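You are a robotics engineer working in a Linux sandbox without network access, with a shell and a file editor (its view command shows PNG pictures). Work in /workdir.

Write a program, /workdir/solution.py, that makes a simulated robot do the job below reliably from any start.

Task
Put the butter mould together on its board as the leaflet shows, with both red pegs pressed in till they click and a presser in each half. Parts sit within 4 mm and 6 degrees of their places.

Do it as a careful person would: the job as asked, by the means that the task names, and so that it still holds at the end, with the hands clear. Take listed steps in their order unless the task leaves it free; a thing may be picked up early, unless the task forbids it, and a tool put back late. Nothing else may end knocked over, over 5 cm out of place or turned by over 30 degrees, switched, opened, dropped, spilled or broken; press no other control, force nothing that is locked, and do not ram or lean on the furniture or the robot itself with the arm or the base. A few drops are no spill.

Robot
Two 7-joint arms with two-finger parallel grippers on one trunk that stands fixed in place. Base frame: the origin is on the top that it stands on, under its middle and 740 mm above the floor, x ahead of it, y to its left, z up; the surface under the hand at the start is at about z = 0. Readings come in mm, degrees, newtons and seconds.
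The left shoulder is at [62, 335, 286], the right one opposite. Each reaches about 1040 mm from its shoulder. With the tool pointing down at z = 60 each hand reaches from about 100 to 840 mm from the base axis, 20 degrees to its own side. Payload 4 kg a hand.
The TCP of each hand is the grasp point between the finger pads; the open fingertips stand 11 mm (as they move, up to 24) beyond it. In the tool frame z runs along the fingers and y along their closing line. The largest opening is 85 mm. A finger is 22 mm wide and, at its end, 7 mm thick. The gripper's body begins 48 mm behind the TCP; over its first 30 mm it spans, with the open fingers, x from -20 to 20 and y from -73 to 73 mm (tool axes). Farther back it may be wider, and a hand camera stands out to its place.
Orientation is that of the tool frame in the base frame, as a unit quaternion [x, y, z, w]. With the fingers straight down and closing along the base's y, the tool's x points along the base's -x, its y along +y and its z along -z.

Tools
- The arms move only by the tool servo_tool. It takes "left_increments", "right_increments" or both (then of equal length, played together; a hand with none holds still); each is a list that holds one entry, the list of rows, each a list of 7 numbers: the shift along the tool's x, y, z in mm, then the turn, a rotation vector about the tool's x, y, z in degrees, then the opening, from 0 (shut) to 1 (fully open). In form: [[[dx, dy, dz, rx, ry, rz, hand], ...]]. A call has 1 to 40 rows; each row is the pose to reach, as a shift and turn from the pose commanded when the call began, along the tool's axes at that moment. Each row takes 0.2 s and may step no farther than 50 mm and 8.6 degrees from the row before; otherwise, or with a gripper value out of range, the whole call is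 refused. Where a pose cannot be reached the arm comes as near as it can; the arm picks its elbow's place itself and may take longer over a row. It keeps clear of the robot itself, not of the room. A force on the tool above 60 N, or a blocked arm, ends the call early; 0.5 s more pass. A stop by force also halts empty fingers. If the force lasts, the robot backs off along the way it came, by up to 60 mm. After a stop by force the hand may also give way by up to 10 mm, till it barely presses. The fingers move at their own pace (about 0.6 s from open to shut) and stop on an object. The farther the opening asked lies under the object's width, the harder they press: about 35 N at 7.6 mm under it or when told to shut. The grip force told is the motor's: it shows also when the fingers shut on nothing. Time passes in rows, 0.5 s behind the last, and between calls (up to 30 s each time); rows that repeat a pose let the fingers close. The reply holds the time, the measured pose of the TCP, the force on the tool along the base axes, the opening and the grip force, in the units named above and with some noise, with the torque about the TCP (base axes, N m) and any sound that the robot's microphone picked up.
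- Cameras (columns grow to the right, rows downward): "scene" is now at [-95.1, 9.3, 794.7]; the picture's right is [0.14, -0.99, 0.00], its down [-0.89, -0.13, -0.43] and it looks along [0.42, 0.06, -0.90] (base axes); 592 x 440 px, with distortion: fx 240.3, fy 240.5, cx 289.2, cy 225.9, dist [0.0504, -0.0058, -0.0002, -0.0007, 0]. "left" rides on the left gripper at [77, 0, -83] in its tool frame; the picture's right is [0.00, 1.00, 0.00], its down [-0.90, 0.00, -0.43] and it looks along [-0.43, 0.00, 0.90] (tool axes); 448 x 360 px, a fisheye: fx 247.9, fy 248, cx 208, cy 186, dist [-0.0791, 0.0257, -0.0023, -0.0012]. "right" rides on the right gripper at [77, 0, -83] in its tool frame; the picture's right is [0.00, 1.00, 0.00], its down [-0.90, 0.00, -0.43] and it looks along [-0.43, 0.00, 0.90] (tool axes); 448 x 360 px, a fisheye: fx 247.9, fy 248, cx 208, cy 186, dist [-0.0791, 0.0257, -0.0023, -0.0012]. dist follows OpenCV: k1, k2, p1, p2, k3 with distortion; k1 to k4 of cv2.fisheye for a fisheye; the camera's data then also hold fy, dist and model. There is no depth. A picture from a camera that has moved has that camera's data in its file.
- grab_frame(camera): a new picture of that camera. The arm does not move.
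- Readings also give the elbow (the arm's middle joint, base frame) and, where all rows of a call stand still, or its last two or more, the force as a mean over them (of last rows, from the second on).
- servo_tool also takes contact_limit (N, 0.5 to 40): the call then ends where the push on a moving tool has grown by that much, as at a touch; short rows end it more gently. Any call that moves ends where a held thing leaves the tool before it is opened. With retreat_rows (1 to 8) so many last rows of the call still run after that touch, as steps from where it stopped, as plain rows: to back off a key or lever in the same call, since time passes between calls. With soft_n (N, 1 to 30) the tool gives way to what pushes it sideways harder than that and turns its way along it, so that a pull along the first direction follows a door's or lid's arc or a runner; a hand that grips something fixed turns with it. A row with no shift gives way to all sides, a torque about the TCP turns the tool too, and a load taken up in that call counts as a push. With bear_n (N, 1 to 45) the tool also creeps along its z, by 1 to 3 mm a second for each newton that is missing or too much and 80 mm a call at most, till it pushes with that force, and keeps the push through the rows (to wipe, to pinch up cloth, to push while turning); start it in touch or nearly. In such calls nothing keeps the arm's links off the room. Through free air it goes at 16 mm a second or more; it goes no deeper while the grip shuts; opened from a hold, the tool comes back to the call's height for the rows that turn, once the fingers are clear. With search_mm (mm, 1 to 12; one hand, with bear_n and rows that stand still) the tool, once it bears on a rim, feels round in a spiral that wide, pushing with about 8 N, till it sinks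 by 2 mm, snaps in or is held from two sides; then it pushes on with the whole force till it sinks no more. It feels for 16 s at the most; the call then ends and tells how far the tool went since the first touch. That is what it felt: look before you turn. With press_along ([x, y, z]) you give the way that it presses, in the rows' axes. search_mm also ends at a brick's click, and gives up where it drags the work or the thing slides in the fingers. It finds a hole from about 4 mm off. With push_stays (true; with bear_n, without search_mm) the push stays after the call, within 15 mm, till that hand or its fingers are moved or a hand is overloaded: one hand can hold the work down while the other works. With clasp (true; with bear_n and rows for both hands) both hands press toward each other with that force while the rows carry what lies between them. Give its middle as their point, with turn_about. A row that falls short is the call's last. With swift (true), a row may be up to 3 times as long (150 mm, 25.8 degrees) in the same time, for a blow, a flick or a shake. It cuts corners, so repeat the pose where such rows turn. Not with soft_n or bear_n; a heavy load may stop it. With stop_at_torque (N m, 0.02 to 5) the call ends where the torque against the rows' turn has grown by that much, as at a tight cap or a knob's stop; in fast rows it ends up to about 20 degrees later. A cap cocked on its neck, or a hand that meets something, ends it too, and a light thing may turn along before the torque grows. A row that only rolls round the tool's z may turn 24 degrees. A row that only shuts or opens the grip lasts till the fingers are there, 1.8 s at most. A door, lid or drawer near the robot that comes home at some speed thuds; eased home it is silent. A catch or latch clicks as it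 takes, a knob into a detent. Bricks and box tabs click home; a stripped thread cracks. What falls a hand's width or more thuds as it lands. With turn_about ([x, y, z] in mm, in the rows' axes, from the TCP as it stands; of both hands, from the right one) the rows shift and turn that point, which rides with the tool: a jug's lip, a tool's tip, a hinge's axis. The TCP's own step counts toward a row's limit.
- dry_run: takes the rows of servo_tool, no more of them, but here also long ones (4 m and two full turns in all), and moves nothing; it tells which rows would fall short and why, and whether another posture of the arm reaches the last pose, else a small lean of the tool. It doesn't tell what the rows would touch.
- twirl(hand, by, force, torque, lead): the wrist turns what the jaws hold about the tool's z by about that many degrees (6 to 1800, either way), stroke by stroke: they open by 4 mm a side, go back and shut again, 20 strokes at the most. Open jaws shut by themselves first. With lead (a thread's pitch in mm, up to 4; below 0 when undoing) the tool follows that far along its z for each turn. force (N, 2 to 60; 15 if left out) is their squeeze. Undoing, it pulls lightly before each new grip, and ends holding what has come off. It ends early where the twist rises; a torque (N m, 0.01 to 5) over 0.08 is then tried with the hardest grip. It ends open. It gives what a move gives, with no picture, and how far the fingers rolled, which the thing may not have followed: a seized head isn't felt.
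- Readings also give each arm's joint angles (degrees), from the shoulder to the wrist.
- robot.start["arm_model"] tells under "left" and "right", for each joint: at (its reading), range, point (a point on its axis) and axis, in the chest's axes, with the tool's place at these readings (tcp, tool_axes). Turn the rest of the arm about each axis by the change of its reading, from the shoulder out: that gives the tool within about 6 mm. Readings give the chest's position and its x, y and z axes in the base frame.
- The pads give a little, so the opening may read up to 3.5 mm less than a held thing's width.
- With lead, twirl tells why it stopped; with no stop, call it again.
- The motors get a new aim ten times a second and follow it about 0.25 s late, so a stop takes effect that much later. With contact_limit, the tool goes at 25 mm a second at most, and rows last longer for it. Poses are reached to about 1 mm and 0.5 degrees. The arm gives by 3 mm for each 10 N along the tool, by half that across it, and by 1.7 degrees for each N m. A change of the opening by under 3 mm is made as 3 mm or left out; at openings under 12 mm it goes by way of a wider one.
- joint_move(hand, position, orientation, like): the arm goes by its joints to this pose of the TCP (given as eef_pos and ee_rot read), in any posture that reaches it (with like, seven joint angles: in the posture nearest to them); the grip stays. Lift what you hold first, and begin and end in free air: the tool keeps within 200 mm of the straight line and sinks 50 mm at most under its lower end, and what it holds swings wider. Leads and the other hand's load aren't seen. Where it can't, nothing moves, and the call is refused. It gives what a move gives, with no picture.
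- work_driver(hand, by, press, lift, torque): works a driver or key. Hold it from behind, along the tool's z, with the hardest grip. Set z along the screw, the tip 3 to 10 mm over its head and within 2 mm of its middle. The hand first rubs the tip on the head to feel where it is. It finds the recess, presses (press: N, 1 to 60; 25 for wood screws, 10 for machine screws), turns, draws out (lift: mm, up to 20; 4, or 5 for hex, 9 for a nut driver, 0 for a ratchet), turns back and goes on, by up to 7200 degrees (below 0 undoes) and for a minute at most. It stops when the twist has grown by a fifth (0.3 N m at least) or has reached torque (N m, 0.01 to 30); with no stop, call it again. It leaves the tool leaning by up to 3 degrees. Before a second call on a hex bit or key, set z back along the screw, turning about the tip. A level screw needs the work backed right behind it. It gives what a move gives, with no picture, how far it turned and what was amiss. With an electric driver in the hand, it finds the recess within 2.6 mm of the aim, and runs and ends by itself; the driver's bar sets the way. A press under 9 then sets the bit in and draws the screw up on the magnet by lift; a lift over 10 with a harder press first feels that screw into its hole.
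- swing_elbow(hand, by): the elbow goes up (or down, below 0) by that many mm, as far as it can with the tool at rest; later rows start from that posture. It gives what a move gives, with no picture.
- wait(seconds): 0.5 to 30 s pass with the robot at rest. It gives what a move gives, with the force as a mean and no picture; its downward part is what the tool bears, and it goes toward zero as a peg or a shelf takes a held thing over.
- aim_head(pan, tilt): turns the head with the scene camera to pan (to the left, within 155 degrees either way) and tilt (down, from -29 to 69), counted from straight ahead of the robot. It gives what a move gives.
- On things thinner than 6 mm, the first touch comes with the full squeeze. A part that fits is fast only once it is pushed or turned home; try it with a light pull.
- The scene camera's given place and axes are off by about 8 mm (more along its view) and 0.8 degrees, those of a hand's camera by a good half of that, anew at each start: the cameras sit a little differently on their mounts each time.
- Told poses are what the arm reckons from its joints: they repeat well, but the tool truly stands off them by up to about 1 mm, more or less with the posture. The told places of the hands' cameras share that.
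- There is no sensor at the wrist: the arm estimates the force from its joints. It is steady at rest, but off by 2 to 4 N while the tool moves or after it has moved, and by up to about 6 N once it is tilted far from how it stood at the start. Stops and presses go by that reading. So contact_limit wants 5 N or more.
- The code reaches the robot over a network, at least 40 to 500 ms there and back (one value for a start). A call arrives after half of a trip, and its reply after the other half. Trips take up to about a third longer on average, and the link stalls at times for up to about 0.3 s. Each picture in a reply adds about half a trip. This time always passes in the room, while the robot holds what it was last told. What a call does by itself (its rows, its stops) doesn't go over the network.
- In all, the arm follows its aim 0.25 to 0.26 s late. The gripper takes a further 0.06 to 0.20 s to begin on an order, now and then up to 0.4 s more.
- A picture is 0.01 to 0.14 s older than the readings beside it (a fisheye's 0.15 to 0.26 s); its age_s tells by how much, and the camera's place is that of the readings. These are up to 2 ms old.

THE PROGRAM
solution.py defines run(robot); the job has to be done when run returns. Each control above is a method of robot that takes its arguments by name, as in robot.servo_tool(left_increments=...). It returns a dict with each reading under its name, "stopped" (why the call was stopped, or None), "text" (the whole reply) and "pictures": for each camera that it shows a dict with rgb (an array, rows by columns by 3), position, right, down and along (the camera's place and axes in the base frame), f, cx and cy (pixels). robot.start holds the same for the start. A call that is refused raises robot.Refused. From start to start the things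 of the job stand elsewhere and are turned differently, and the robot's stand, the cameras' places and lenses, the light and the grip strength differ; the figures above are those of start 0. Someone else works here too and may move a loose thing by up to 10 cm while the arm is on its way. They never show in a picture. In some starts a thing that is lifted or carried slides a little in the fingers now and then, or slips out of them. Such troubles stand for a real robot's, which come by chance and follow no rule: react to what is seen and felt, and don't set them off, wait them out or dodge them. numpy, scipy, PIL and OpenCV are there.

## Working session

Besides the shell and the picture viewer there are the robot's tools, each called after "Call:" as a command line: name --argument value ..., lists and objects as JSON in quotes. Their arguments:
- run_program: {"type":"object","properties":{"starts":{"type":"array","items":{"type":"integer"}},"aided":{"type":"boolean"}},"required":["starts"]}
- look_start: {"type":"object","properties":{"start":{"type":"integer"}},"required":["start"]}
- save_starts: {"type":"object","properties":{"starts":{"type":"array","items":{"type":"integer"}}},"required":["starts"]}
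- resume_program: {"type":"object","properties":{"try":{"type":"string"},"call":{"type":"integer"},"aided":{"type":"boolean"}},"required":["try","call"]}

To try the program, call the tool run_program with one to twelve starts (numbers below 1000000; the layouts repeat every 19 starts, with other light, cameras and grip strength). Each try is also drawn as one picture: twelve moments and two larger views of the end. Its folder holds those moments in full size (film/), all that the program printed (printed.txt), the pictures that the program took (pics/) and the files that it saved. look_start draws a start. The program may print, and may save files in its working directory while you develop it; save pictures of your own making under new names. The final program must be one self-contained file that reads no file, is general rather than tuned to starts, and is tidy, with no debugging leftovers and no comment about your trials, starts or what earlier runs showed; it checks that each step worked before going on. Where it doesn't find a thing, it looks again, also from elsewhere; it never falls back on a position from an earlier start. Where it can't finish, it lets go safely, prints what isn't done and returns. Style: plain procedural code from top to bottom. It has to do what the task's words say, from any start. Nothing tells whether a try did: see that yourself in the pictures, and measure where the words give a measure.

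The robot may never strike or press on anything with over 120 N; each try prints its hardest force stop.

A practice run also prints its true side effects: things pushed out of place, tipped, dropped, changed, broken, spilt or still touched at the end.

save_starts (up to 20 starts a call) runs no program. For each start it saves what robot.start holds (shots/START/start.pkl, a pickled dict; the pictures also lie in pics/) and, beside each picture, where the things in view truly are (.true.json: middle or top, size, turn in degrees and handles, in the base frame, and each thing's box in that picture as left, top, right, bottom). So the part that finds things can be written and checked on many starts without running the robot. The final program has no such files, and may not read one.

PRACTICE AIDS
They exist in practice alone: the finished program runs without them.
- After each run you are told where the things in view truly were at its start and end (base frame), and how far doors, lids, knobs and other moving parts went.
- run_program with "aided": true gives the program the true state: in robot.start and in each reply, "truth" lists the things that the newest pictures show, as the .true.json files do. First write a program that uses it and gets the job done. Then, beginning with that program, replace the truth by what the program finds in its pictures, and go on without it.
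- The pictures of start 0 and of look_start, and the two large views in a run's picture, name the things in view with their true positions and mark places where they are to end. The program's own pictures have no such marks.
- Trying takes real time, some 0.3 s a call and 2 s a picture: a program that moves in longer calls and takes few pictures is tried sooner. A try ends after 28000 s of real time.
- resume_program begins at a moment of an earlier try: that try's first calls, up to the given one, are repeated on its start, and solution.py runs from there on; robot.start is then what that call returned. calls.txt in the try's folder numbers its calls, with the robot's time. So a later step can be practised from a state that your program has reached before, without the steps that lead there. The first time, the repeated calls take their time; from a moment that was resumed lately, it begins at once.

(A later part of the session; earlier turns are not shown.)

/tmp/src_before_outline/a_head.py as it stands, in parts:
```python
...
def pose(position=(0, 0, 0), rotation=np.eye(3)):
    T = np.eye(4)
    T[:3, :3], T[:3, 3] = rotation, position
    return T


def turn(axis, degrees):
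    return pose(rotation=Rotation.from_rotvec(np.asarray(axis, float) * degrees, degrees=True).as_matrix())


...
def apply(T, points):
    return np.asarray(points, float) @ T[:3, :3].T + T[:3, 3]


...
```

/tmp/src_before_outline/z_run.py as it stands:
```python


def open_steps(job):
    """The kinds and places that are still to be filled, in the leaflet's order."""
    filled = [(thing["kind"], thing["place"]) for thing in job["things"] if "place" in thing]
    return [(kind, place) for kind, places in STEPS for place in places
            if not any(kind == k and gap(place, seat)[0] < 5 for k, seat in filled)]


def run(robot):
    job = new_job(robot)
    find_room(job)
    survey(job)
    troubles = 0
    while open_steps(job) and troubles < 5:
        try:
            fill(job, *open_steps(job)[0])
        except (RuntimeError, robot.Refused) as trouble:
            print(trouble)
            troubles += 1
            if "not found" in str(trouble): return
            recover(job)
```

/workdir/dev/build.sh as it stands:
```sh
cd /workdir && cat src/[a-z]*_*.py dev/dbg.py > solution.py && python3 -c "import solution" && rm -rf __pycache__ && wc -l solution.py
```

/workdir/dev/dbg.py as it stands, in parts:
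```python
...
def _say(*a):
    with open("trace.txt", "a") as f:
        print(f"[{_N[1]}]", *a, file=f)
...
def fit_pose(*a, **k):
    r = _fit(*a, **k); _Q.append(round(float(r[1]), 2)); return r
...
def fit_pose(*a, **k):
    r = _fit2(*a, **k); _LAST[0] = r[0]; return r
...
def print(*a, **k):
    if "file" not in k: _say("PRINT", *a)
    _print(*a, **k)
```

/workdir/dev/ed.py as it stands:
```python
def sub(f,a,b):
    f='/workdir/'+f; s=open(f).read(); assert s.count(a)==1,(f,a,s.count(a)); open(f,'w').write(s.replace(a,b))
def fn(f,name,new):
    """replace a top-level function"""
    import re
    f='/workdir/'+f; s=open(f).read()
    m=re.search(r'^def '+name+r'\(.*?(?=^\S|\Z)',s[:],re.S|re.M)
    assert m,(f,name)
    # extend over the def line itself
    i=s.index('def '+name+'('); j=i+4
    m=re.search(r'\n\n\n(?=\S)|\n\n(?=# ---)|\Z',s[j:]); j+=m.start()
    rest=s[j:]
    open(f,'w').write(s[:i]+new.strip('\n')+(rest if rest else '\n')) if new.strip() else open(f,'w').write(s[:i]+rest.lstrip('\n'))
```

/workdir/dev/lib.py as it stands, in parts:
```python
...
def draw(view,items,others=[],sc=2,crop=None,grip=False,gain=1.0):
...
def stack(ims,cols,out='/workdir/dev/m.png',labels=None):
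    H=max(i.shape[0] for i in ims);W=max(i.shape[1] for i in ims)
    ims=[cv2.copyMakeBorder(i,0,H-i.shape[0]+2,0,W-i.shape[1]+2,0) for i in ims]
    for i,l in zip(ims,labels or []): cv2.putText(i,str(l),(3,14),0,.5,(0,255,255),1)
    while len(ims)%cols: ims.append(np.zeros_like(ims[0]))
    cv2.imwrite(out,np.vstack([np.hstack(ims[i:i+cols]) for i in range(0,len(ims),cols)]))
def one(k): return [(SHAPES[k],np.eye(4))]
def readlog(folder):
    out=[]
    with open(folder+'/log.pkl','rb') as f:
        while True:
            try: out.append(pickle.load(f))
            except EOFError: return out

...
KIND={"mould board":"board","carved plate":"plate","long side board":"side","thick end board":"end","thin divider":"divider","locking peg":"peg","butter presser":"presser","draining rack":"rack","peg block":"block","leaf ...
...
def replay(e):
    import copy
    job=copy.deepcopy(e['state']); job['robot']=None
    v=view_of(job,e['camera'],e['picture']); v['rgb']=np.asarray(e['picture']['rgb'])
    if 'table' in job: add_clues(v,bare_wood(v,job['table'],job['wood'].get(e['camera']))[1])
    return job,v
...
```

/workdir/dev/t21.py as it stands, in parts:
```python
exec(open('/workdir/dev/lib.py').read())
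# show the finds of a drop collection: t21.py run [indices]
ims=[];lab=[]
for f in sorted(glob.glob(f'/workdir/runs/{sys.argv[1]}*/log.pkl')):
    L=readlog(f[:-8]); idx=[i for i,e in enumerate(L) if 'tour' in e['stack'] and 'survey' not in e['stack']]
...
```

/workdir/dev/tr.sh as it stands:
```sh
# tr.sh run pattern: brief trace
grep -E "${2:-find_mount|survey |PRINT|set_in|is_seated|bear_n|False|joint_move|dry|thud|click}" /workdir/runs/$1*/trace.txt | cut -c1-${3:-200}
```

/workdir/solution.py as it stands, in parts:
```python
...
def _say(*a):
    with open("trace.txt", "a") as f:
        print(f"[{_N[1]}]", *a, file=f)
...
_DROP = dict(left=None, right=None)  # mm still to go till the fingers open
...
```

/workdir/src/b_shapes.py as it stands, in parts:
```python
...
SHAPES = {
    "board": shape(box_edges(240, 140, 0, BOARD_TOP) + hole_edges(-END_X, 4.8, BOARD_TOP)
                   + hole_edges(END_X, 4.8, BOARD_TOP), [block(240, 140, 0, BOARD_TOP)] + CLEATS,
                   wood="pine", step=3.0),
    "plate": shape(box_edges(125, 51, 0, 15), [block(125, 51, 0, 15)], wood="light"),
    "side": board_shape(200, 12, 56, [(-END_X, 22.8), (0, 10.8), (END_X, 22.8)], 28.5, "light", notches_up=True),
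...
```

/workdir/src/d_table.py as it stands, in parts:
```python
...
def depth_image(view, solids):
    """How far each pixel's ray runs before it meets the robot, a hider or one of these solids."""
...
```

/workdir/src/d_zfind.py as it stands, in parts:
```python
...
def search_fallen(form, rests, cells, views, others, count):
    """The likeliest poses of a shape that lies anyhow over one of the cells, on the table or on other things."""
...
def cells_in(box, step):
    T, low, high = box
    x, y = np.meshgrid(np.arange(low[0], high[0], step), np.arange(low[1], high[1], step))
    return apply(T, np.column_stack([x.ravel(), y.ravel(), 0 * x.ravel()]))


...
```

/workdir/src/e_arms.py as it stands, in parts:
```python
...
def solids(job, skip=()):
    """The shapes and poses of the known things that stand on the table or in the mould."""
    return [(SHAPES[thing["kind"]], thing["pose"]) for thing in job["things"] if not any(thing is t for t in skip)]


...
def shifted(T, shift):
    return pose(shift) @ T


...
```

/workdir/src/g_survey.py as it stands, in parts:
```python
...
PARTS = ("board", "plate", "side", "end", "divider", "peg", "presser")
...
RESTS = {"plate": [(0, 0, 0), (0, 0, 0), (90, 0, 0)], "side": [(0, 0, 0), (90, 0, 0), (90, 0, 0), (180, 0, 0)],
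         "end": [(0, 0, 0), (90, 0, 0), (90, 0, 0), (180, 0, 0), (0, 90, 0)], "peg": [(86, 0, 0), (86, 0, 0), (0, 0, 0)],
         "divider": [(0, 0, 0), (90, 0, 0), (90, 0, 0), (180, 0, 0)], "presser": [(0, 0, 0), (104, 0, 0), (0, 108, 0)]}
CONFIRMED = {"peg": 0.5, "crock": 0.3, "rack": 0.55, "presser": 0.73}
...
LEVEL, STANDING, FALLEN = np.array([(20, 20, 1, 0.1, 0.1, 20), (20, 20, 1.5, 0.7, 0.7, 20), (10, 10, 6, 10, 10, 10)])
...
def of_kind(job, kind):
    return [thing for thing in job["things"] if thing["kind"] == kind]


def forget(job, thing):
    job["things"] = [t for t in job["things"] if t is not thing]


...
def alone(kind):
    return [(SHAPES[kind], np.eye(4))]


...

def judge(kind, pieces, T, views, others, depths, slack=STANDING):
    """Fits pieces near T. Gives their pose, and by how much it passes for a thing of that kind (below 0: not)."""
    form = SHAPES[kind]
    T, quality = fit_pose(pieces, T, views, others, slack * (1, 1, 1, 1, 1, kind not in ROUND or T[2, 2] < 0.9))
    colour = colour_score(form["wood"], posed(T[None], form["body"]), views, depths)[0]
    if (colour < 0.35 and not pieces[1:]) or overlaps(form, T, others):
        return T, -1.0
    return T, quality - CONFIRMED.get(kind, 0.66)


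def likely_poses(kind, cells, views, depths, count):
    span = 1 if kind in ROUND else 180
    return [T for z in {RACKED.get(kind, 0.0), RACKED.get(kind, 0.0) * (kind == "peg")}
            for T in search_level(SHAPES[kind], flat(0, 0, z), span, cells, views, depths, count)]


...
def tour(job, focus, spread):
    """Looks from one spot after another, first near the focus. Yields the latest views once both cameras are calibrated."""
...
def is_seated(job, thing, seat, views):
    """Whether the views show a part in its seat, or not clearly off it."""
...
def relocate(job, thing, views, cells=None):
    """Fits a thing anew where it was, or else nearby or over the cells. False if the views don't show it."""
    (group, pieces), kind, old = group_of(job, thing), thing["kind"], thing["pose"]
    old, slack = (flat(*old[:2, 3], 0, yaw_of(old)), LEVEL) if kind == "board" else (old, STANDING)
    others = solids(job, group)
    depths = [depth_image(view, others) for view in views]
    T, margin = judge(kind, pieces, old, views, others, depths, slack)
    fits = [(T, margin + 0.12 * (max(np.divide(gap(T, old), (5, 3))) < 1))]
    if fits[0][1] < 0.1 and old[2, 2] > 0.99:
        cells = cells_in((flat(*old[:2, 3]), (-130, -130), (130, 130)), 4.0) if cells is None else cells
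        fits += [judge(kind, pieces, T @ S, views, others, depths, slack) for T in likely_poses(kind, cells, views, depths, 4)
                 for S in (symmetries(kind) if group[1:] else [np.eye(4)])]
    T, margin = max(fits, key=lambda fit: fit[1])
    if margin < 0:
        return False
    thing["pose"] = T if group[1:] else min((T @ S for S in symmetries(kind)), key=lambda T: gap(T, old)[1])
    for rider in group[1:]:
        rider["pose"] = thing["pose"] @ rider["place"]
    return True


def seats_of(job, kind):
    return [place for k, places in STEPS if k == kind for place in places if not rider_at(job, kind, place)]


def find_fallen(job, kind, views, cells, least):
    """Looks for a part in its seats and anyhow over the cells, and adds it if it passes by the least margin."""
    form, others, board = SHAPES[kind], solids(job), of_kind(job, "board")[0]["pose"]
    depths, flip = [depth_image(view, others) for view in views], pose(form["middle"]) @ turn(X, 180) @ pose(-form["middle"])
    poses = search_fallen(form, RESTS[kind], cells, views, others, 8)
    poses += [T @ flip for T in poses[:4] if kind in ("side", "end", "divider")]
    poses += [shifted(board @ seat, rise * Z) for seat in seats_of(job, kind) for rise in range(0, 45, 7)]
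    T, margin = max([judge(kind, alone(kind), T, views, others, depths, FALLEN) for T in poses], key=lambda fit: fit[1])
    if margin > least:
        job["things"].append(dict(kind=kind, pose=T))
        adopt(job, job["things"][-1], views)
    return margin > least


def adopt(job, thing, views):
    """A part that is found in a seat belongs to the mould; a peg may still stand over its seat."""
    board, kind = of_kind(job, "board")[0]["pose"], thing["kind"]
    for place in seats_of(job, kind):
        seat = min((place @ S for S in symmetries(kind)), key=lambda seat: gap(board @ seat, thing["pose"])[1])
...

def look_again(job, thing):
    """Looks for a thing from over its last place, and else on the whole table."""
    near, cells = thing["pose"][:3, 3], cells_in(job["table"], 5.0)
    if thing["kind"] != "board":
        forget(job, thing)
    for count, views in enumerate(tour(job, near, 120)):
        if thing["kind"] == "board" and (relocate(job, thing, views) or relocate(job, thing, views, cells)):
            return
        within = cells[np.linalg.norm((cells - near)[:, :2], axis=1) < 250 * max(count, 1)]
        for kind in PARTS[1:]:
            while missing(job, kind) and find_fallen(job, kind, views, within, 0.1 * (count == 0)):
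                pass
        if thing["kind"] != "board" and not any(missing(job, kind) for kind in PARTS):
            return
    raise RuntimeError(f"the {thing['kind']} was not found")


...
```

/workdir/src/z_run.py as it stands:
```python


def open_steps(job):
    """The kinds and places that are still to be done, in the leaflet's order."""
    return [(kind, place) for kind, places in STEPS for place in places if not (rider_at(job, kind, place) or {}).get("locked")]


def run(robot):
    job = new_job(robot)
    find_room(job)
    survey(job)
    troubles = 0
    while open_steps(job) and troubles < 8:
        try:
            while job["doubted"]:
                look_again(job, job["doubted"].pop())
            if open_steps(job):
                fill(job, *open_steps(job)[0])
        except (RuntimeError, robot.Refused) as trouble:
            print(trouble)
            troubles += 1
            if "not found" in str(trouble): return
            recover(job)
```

View /workdir/dev/m.png

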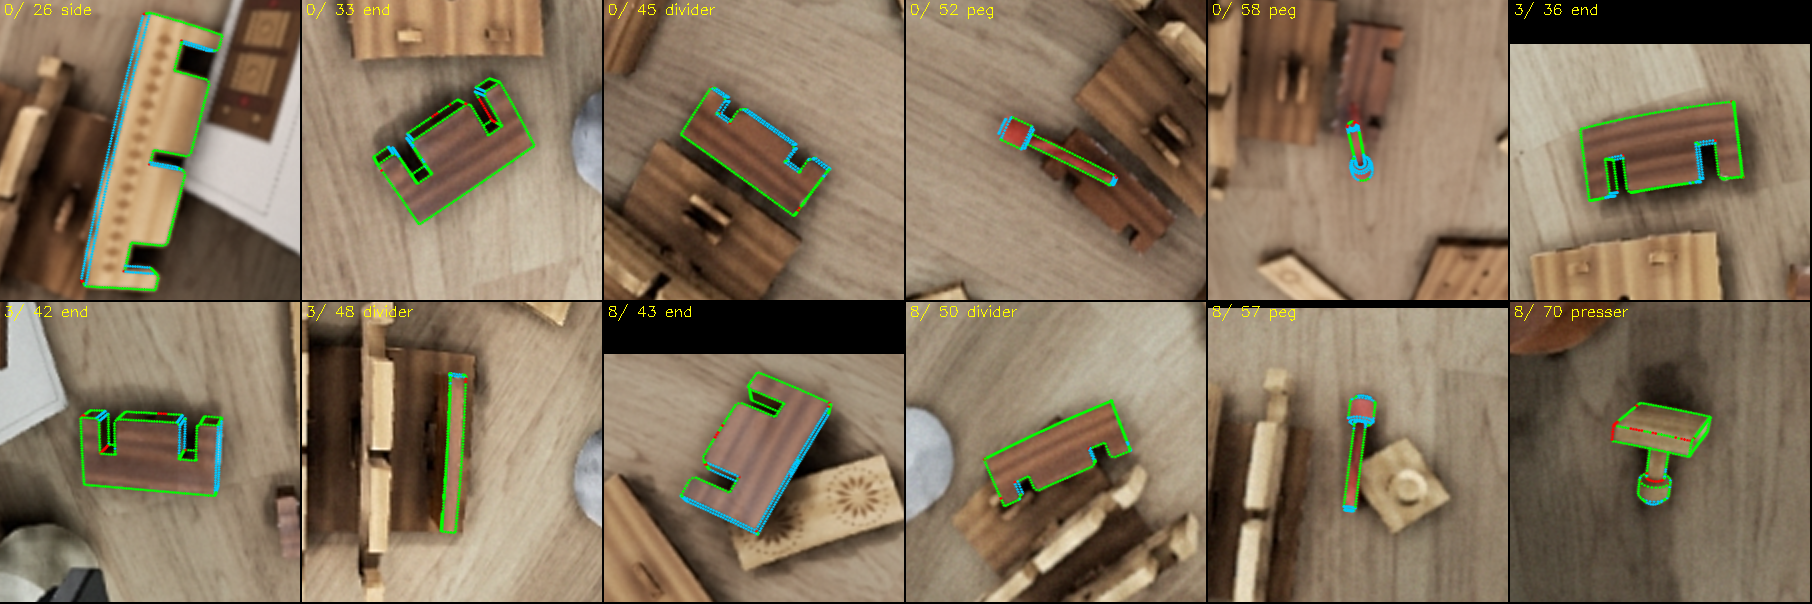

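```bash
cd /workdir && cat > /tmp/e.py <<'EOF'
exec(open('/workdir/dev/ed.py').read())
f='src/g_survey.py'
fn(f,'find_fallen','''
def find_fallen(job, kind, views, cells, least):
    """Looks for a part upright, in its seats and anyhow over the cells. It is added if it passes by the
    least margin, and two views show it."""
    form, others, board = SHAPES[kind], solids(job), of_kind(job, "board")[0]["pose"]
    depths, flip = [depth_image(view, others) for view in views], pose(form["middle"]) @ turn(X, 180) @ pose(-form["middle"])
    poses = search_fallen(form, RESTS[kind], cells, views, others, 8)
    poses += [T @ flip for T in poses[:4] if kind in ("side", "end", "divider")]
    poses += [shifted(board @ seat, rise * Z) for seat in seats_of(job, kind) for rise in range(0, 45, 7)]
    fits = [judge(kind, alone(kind), T, views, others, depths, FALLEN) for T in poses]
    fits += [judge(kind, alone(kind), T, views, others, depths, favour=0.03) for T in likely_poses(kind, cells, views, depths, 3)]
    for T, margin in sorted(fits, key=lambda fit: -fit[1]):
        if margin > least and sum(fit_pose(alone(kind), T, [view], others, np.full(6, 0.3))[1] > 0.5 for view in views) > 1:
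            job["things"].append(dict(kind=kind, pose=T))
            adopt(job, job["things"][-1], views)
            return True
    return False
''')
sub(f,'def judge(kind, pieces, T, views, others, depths, slack=STANDING):','def judge(kind, pieces, T, views, others, depths, slack=STANDING, favour=0.0):')
sub(f,'return T, quality - CONFIRMED.get(kind, 0.66)','return T, quality + favour - CONFIRMED.get(kind, 0.66)')
EOF
python /tmp/e.py; cat > dev/t22.py <<'EOF'
exec(open('/workdir/dev/lib.py').read())
# find_fallen on a drop collection against the truth: t22.py run nviews
_j=judge; Q=[]
def judge(*a,**k):
    r=_j(*a,**k); Q.append((r[1],r[0])); return r
for f in sorted(glob.glob(f'/workdir/runs/{sys.argv[1]}*/log.pkl')):
    L=readlog(f[:-8]); idx=[i for i,e in enumerate(L) if 'tour' in e['stack'] and 'survey' not in e['stack']]
    lost=[l.split('LOST')[1].replace('[',' ').replace(']',' ').split() for l in open(f[:-7]+'trace.txt') if 'LOST' in l]
    for g,(kind,*near) in zip(range(0,len(idx)-3,4),lost):
        if len(sys.argv)>3 and str(idx[g+3]) not in sys.argv[3:]: continue
        near=np.array(near,float); vs=[replay(L[j]) for j in idx[g:g+int(sys.argv[2])]]; job=vs[-1][0]; cells=cells_in(job['table'],5.0); Q.clear()
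        r=find_fallen(job,kind,[v for _,v in vs],cells[np.linalg.norm((cells - near)[:, :2], axis=1) < 250],0)
        tr=[t for j in idx[g:g+4] for t in L[j]['truth'] if KIND[t['name']]==kind]
        if not r: print(f[14:24],idx[g+3],kind,'NOT FOUND',sorted([round(float(q),2) for q,_ in Q])[::-1][:3],flush=True); continue
        T=job['things'][-1]['pose']; c=apply(T,SHAPES[kind]['middle']); t=min(tr,key=lambda t:np.linalg.norm(c-t['centre']))
        m=max(q for q,P in Q if P is T); rival=max([q for q,P in Q if np.linalg.norm(apply(P,SHAPES[kind]['middle'])-c)>6 or abs(P[2,2]-T[2,2])>.15]+[-1])
        print(f[14:24],idx[g+3],kind,(c-t['centre']).round(1),'tilt',round(np.degrees(np.arccos(T[2,2]))),t['tilt'],'margin %.2f rival %.2f'%(m,rival),flush=True)
EOF
(timeout 550 python dev/t22.py 016 2 > /tmp/a.txt 2>&1 &  timeout 550 python dev/t22.py 016 4 > /tmp/b.txt 2>&1; wait); paste /tmp/a.txt <(cut -d' ' -f4- /tmp/b.txt)
```

```text
016_start0 19 side [1.4 0.1 0.8] tilt 0 0 margin 0.18 rival 0.05	[1.1 0.1 0.2] tilt 0 0 margin 0.17 rival 0.03
016_start0 26 side [0.  0.4 0.5] tilt 113 113 margin 0.23 rival -0.01	[ 0.2 -0.1  0.2] tilt 113 113 margin 0.25 rival 0.01
016_start0 33 end [ 0.8 -1.2  1.5] tilt 88 90 margin 0.26 rival 0.02	[ 0.6 -1.3  0.7] tilt 89 90 margin 0.22 rival -0.03
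016_start0 39 end [-0.7  0.9  0. ] tilt 0 0 margin 0.18 rival 0.03	[-0.4  0.8 -1.1] tilt 0 0 margin 0.18 rival -0.01
016_start0 45 divider [ 0.8 -0.8  2.2] tilt 75 90 margin 0.15 rival 0.12	[ 1.4 -0.5  0.9] tilt 89 90 margin 0.18 rival 0.14
016_start0 52 peg [-0.3  0.4  0.7] tilt 97 97 margin 0.36 rival 0.22	[-0.1  0.3  0.8] tilt 97 97 margin 0.36 rival -0.03
016_start0 58 peg [ 0.8 -0.3 -0. ] tilt 0 0 margin 0.25 rival 0.29	[ 0.6 -0.4  0. ] tilt 0 0 margin 0.27 rival 0.26
016_start0 64 presser [-0.3 -0.2  0.7] tilt 0 0 margin 0.18 rival 0.01	[-0.  -0.4  1.1] tilt 0 0 margin 0.13 rival -0.13
016_start0 71 presser [ 0.1 -0.7  0.1] tilt 0 0 margin 0.11 rival -0.07	[ 0.4 -0.6  0.5] tilt 0 0 margin 0.12 rival -0.07
016_start3 17 plate [ 0.1 -0.5 -0.5] tilt 0 0 margin 0.32 rival 0.29	[-0.2 -0.3 -0.5] tilt 0 0 margin 0.31 rival 0.28
016_start3 23 side [ 0.4 -0.5 -0.2] tilt 0 0 margin 0.26 rival 0.07	[ 0.1 -0.4 -0.2] tilt 0 0 margin 0.25 rival 0.10
016_start3 29 side [-0.1 -0.3  0.1] tilt 0 0 margin 0.25 rival 0.19	[-0.3 -0.2  0.3] tilt 0 0 margin 0.23 rival 0.14
016_start3 36 end [ 0.2 -1.7  1.6] tilt 88 90 margin 0.25 rival 0.07	[-0.  -1.7  1.3] tilt 88 90 margin 0.25 rival 0.18
016_start3 42 end [-0.3 -1.3  0.6] tilt 89 90 margin 0.21 rival 0.04	[-0.4 -1.1 -0. ] tilt 89 90 margin 0.23 rival -0.02
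016_start3 48 divider [ 1.1  1.2 24.8] tilt 35 0 margin 0.10 rival 0.09	[ 0.  -0.6 -0. ] tilt 0 0 margin 0.19 rival 0.08
016_start3 54 peg [-0.7  0.1  0.1] tilt 0 0 margin 0.34 rival 0.17	[-1.   0.   0.1] tilt 0 0 margin 0.36 rival 0.08
016_start3 60 peg [ 0.5  0.8 -2.3] tilt 2 0 margin 0.35 rival 0.08	[-0.5  0.4 -0.4] tilt 0 0 margin 0.34 rival 0.13
016_start3 66 presser [-0.5  0.1 -0.3] tilt 0 0 margin 0.17 rival -0.09	[-0.5  0.1  0.1] tilt 0 0 margin 0.16 rival -0.23
016_start3 72 presser [-0.9  0.1  0.6] tilt 0 0 margin 0.18 rival -0.17	[-0.8  0.4  0.6] tilt 0 0 margin 0.19 rival -0.22
016_start8 18 plate [-1.1  0.7 -0.5] tilt 0 0 margin 0.30 rival 0.28	[-1.2  0.5 -0. ] tilt 0 0 margin 0.31 rival 0.27
016_start8 24 side [-0.9  1.4  0.5] tilt 0 0 margin 0.18 rival 0.03	[-0.5  1.2 -0. ] tilt 1 0 margin 0.19 rival 0.03
016_start8 30 side [-0.8  0.6 -0.2] tilt 0 0 margin 0.19 rival 0.05	[-0.6  1.   0. ] tilt 0 0 margin 0.19 rival 0.05
016_start8 36 end [-0.7 -0.3  0.2] tilt 0 0 margin 0.19 rival 0.03	[-0.7 -0.3  0.2] tilt 0 0 margin 0.19 rival 0.03
016_start8 43 end [-0.4 -0.9 -1.5] tilt 85 82 margin 0.22 rival 0.00	[-0.4 -0.5  0.5] tilt 82 82 margin 0.19 rival -0.02
016_start8 50 divider [-0.6 -0.3  0.2] tilt 90 92 margin 0.22 rival 0.17	[-0.8 -0.1  0.5] tilt 91 92 margin 0.21 rival 0.18
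016_start8 57 peg [-0.8  1.  -0.5] tilt 102 100 margin 0.39 rival 0.30	[-0.8  1.1 -0.4] tilt 104 100 margin 0.40 rival 0.27
016_start8 63 peg [-1.4  2.   0.3] tilt 0 0 margin 0.34 rival 0.19	[-1.   1.5 -0.1] tilt 0 0 margin 0.26 rival 0.04
016_start8 70 presser [-0.7  1.7 -1. ] tilt 108 105 margin 0.09 rival -0.04	[-0.8  1.7 -1.1] tilt 108 105 margin 0.05 rival -1.00
016_start8 76 presser [-0.5  0.9  0.3] tilt 0 0 margin 0.14 rival 0.01	[-0.7  0.6  0.6] tilt 0 0 margin 0.15 rival -0.02
```

```bash
cd /workdir && cat > /tmp/t.py <<'EOF'
exec(open('/workdir/dev/lib.py').read())
ims=[]
for run,idx,nxt in (('016_start8',(67,68,69,70),71),('016_start3',(63,64,65,66),67)):
    L=readlog('/workdir/runs/'+run); T=L[nxt]['state']['things'][-1]['pose']
    for j in idx:
        v=replay(L[j])[1]; im=draw(v,[(one('presser'),T)],sc=5,crop=400,gain=1.2)
        ims.append(im)
stack(ims,4)
EOF
python /tmp/t.py
```

```text
(no output)
```

View /workdir/dev/m.png

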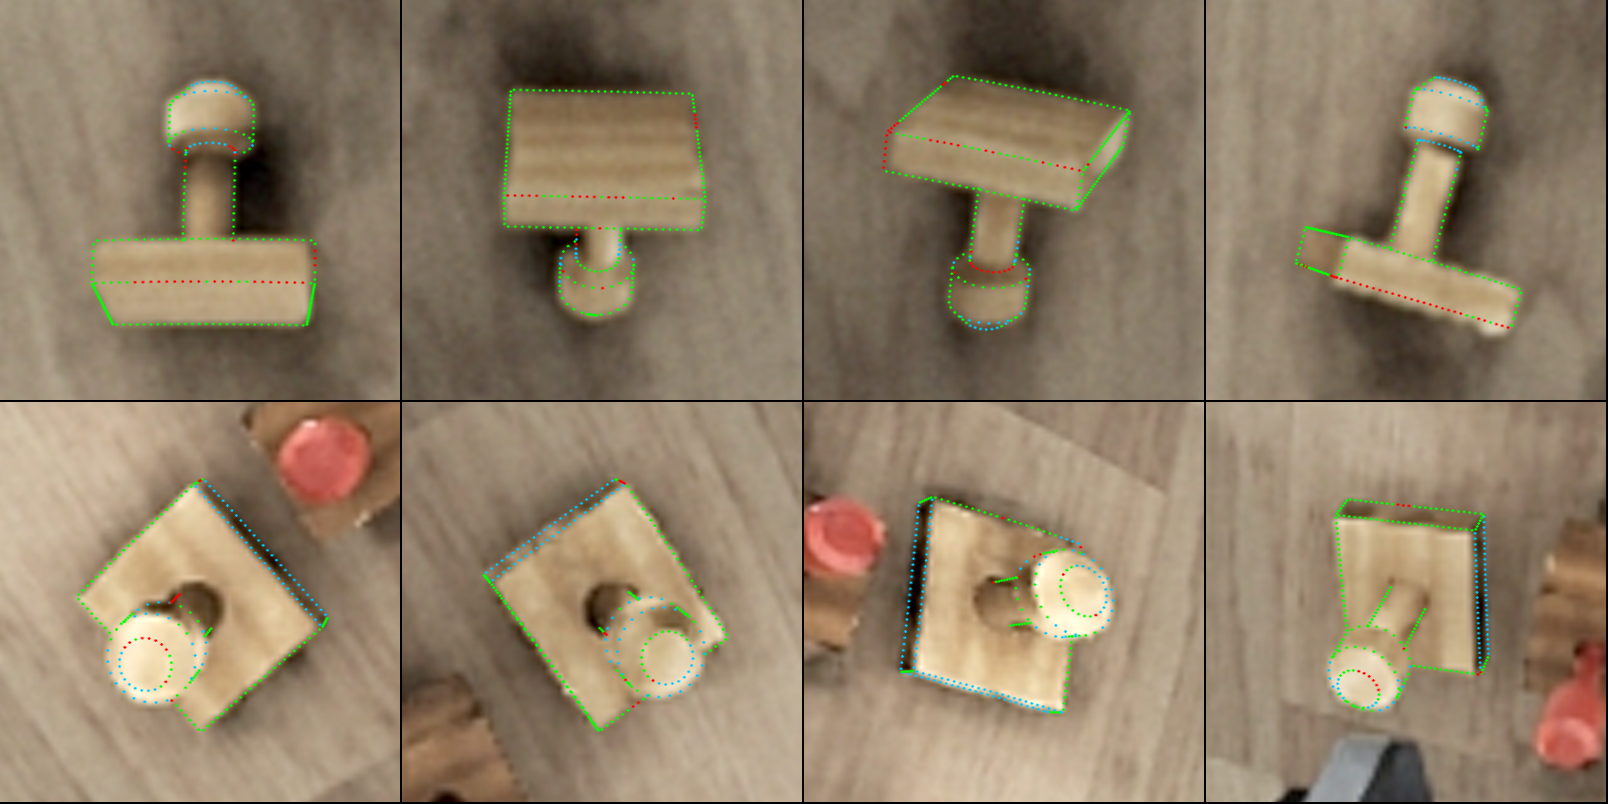

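```bash
cd /workdir && cat > /tmp/e.py <<'EOF'
exec(open('/workdir/dev/ed.py').read())
f='src/g_survey.py'
sub(f,'''    depths, flip = [depth_image(view, others) for view in views], pose(form["middle"]) @ turn(X, 180) @ pose(-form["middle"])
''','''    depths = [depth_image(view, others) for view in views]
    twin = turn(Z, 90) if kind == "presser" else pose(form["middle"]) @ turn(X, 180) @ pose(-form["middle"])
''')
sub(f,'''    poses += [T @ flip for T in poses[:4] if kind in ("side", "end", "divider")]
''','''    poses += [T @ twin for T in poses[:4]]
''')
sub(f,'''            job["things"].append(dict(kind=kind, pose=T))
            adopt''','''            job["things"].append(dict(kind=kind, pose=T @ twin if kind == "plate" and T[2, 2] < 0 else T))
            adopt''')
fn(f,'look_again','''
def cells_near(job, point, radius):
    cells = cells_in(job["table"], 5.0)
    return cells[np.linalg.norm((cells - point)[:, :2], axis=1) < radius]


def check_around(job, point, views):
    """Fits the things near a point anew, and looks for the parts that have been knocked out of their places."""
    for thing in [t for t in job["things"] if np.linalg.norm((t["pose"][:3, 3] - point)[:2]) < 200]:
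        there = is_seated(job, thing, thing["place"], views) if "place" in thing else relocate(job, thing, views)
        if not there and thing["kind"] in PARTS[1:]:
            forget(job, thing)
            if not find_fallen(job, thing["kind"], views, cells_near(job, thing["pose"][:3, 3], 150), 0.05):
                job["things"].append(thing)


def look_again(job, thing):
    """Looks for a thing from over its last place, and else on the whole table."""
    point, kind = thing["pose"][:3, 3], thing["kind"]
    if kind != "board":
        forget(job, thing)
    for count, views in enumerate(tour(job, point, 120)):
        cells = cells_near(job, point, 250 * max(count, 1))
        if count == 1 and kind != "board":
            check_around(job, point, views)
        if relocate(job, thing, views, cells) if kind == "board" else count and find_fallen(job, kind, views, cells, 0.03 - 0.03 * min(count, 4)):
            return
    raise RuntimeError(f"the {kind} was not found")
''')
EOF
python /tmp/e.py; cat > dev/drops.py <<'EOF'


_take, _DONE, _RNG = take, set(), []
def take(job, plan):
    s = job["robot"].start
    if not _RNG: _RNG.append(np.random.default_rng(SEED + int(abs(s["left_eef_pos"][0] * 1000 + s["right_eef_pos"][1] * 77))))
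    rng, key = _RNG[0], len(open_steps(job))
    _DROP.update(left=None, right=None)
    if key not in _DONE and rng.random() < CHANCE.get(plan["thing"]["kind"], 0.5):
        _DROP[plan["hand"]] = rng.uniform(*SPAN); _say("DROP", plan["thing"]["kind"], round(_DROP[plan["hand"]]))
    _DONE.add(key)
    return _take(job, plan)
EOF
cat > dev/bd.sh <<'EOF'
# bd.sh seed span chance: build with deliberate drops
sh /workdir/dev/build.sh; cat /workdir/dev/drops.py >> /workdir/solution.py; echo "SEED, SPAN, CHANCE = $1, $2, $3" >> /workdir/solution.py
EOF
sed -i 's/troubles < 8/troubles < 16/' src/z_run.py; sh dev/bd.sh 1 "(150, 300)" "dict(plate=0, side=0.6, end=0.8, divider=1, peg=1, presser=0.6)"
```

```text
1916 solution.py
```

Call:
run_program --starts '[0,8]' --aided true

```text
start 0: the program ran to its end; ended at 427 s after 303 calls; force stops 0; side effects: bm side0 is still touched; picture: runs/017_start0/film.png
truly, at the start (base frame, mm): mould board middle [184.0, 118.0, 14.0], turned 82.0 degrees; carved plate middle [357.0, 173.0, 8.0], turned 123.0 degrees; long side board middle [429.0, -217.0, 36.0], turned -98.0 degrees; thick end board middle [354.0, 314.0, 28.0], turned -107.0 degrees; butter presser middle [158.0, -141.0, 34.0], turned 140.0 degrees; long side board middle [481.0, -224.0, 36.0], turned -98.0 degrees; thick end board middle [175.0, 372.0, 28.0], turned 98.0 degrees; butter presser middle [460.0, -399.0, 34.0], turned 17.0 degrees; thin divider middle [378.0, -209.0, 28.0], turned -98.0 degrees; locking peg middle [235.0, -348.0, 50.0], turned -87.0 degrees; locking peg middle [285.0, -345.0, 50.0], turned -87.0 degrees; cream crock middle [620.0, -420.0, 59.0], turned -90.0 degrees; leaflet middle [637.0, 24.0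, 133.0], turned -89.0 degrees; draining rack middle [429.0, -217.0, 10.0], turned -98.0 degrees; peg block middle [260.0, -347.0, 23.0], turned -87.0 degrees
truly, at the end (base frame, mm): mould board middle [184.0, 118.0, 14.0], turned 82.0 degrees; carved plate middle [184.0, 117.0, 28.0], turned 82.0 degrees; long side board middle [215.0, 113.0, 159.0], turned 82.0 degrees; thick end board middle [354.0, 314.0, 28.0], turned -107.0 degrees; butter presser middle [158.0, -141.0, 34.0], turned 140.0 degrees; long side board middle [216.0, 115.0, 51.0], turned 81.0 degrees; thick end board middle [175.0, 372.0, 28.0], turned 98.0 degrees; butter presser middle [460.0, -399.0, 34.0], turned 17.0 degrees; thin divider middle [378.0, -209.0, 28.0], turned -98.0 degrees; locking peg middle [235.0, -348.0, 50.0], turned -87.0 degrees; locking peg middle [285.0, -345.0, 50.0], turned -87.0 degrees; butter crock middle [620.0, 420.0, 59.0], turned -90.0 degrees; leaflet middle [637.0, 24.0, 133.0], turned -89.0 degrees; draining rack middle [429.0, -217.0, 10.0], turned -98.0 degrees
the side can't be lined up with its place
the side can't be lined up with its place
the side can't be lined up with its place
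the side can't be lined up with its place
the side can't be lined up with its place
the side can't be lined up with its place
the side can't be lined up with its place
the side can't be lined up with its place
the side can't be lined up with its place
the side can't be lined up with its place
the side can't be lined up with its place
the side can't be lined up with its place
the side can't be lined up with its place
the side can't be lined up with its place
the side can't be lined up with its place
the side can't be lined up with its place

start 8: the program ran to its end; ended at 900 s after 476 calls; force stops 0; side effects: none; picture: runs/017_start8/film.png
truly, at the start (base frame, mm): mould board middle [185.0, 58.0, 14.0], turned 64.0 degrees; carved plate middle [387.0, -31.0, 8.0], turned 129.0 degrees; long side board middle [214.0, -287.0, 36.0], turned -98.0 degrees; thick end board middle [381.0, 233.0, 28.0], turned 26.0 degrees; butter presser middle [481.0, -552.0, 34.0], turned 166.0 degrees; long side board middle [265.0, -294.0, 36.0], turned -98.0 degrees; thick end board middle [374.0, 408.0, 28.0], turned 88.0 degrees; butter presser middle [364.0, -271.0, 34.0], turned -54.0 degrees; thin divider middle [162.0, -280.0, 28.0], turned -98.0 degrees; locking peg middle [281.0, -438.0, 50.0], turned -100.0 degrees; locking peg middle [330.0, -447.0, 50.0], turned -100.0 degrees; leaflet middle [624.0, -25.0, 133.0], turned -91.0 degrees; peg block middle [305.0, -443.0, 23.0], turned -100.0 degrees; cream crock middle [620.0, -520.0, 59.0], turned -90.0 degrees; butter crock middle [620.0, 320.0, 59.0], turned -90.0 degrees
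truly, at the end (base frame, mm): mould board middle [185.0, 58.0, 14.0], turned 64.0 degrees; carved plate middle [185.0, 58.0, 28.0], turned -115.0 degrees; long side board middle [214.0, 44.0, 48.0], turned -115.0 degrees; thick end board middle [217.0, 126.0, 48.0], turned -25.0 degrees; butter presser middle [170.0, 26.0, 69.0], turned -116.0 degrees; long side board middle [156.0, 72.0, 48.0], turned 65.0 degrees; thick end board middle [153.0, -10.0, 48.0], turned -25.0 degrees; butter presser middle [200.0, 88.0, 69.0], turned 64.0 degrees; thin divider middle [186.0, 58.0, 55.0], turned -25.0 degrees; locking peg middle [153.0, -10.0, 53.0], turned -9.0 degrees; locking peg middle [218.0, 126.0, 53.0], turned -103.0 degrees; draining rack middle [214.0, -287.0, 10.0], turned -98.0 degrees; leaflet middle [624.0, -25.0, 133.0], turned -91.0 degrees; butter crock middle [620.0, 320.0, 59.0], turned -90.0 degrees
the left arm didn't get there (the held thing left the tool (dev))
the left arm didn't get there (the held thing left the tool (dev))
the right arm didn't get there (the held thing left the tool (dev))
the right arm didn't get there (the held thing left the tool (dev))
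```

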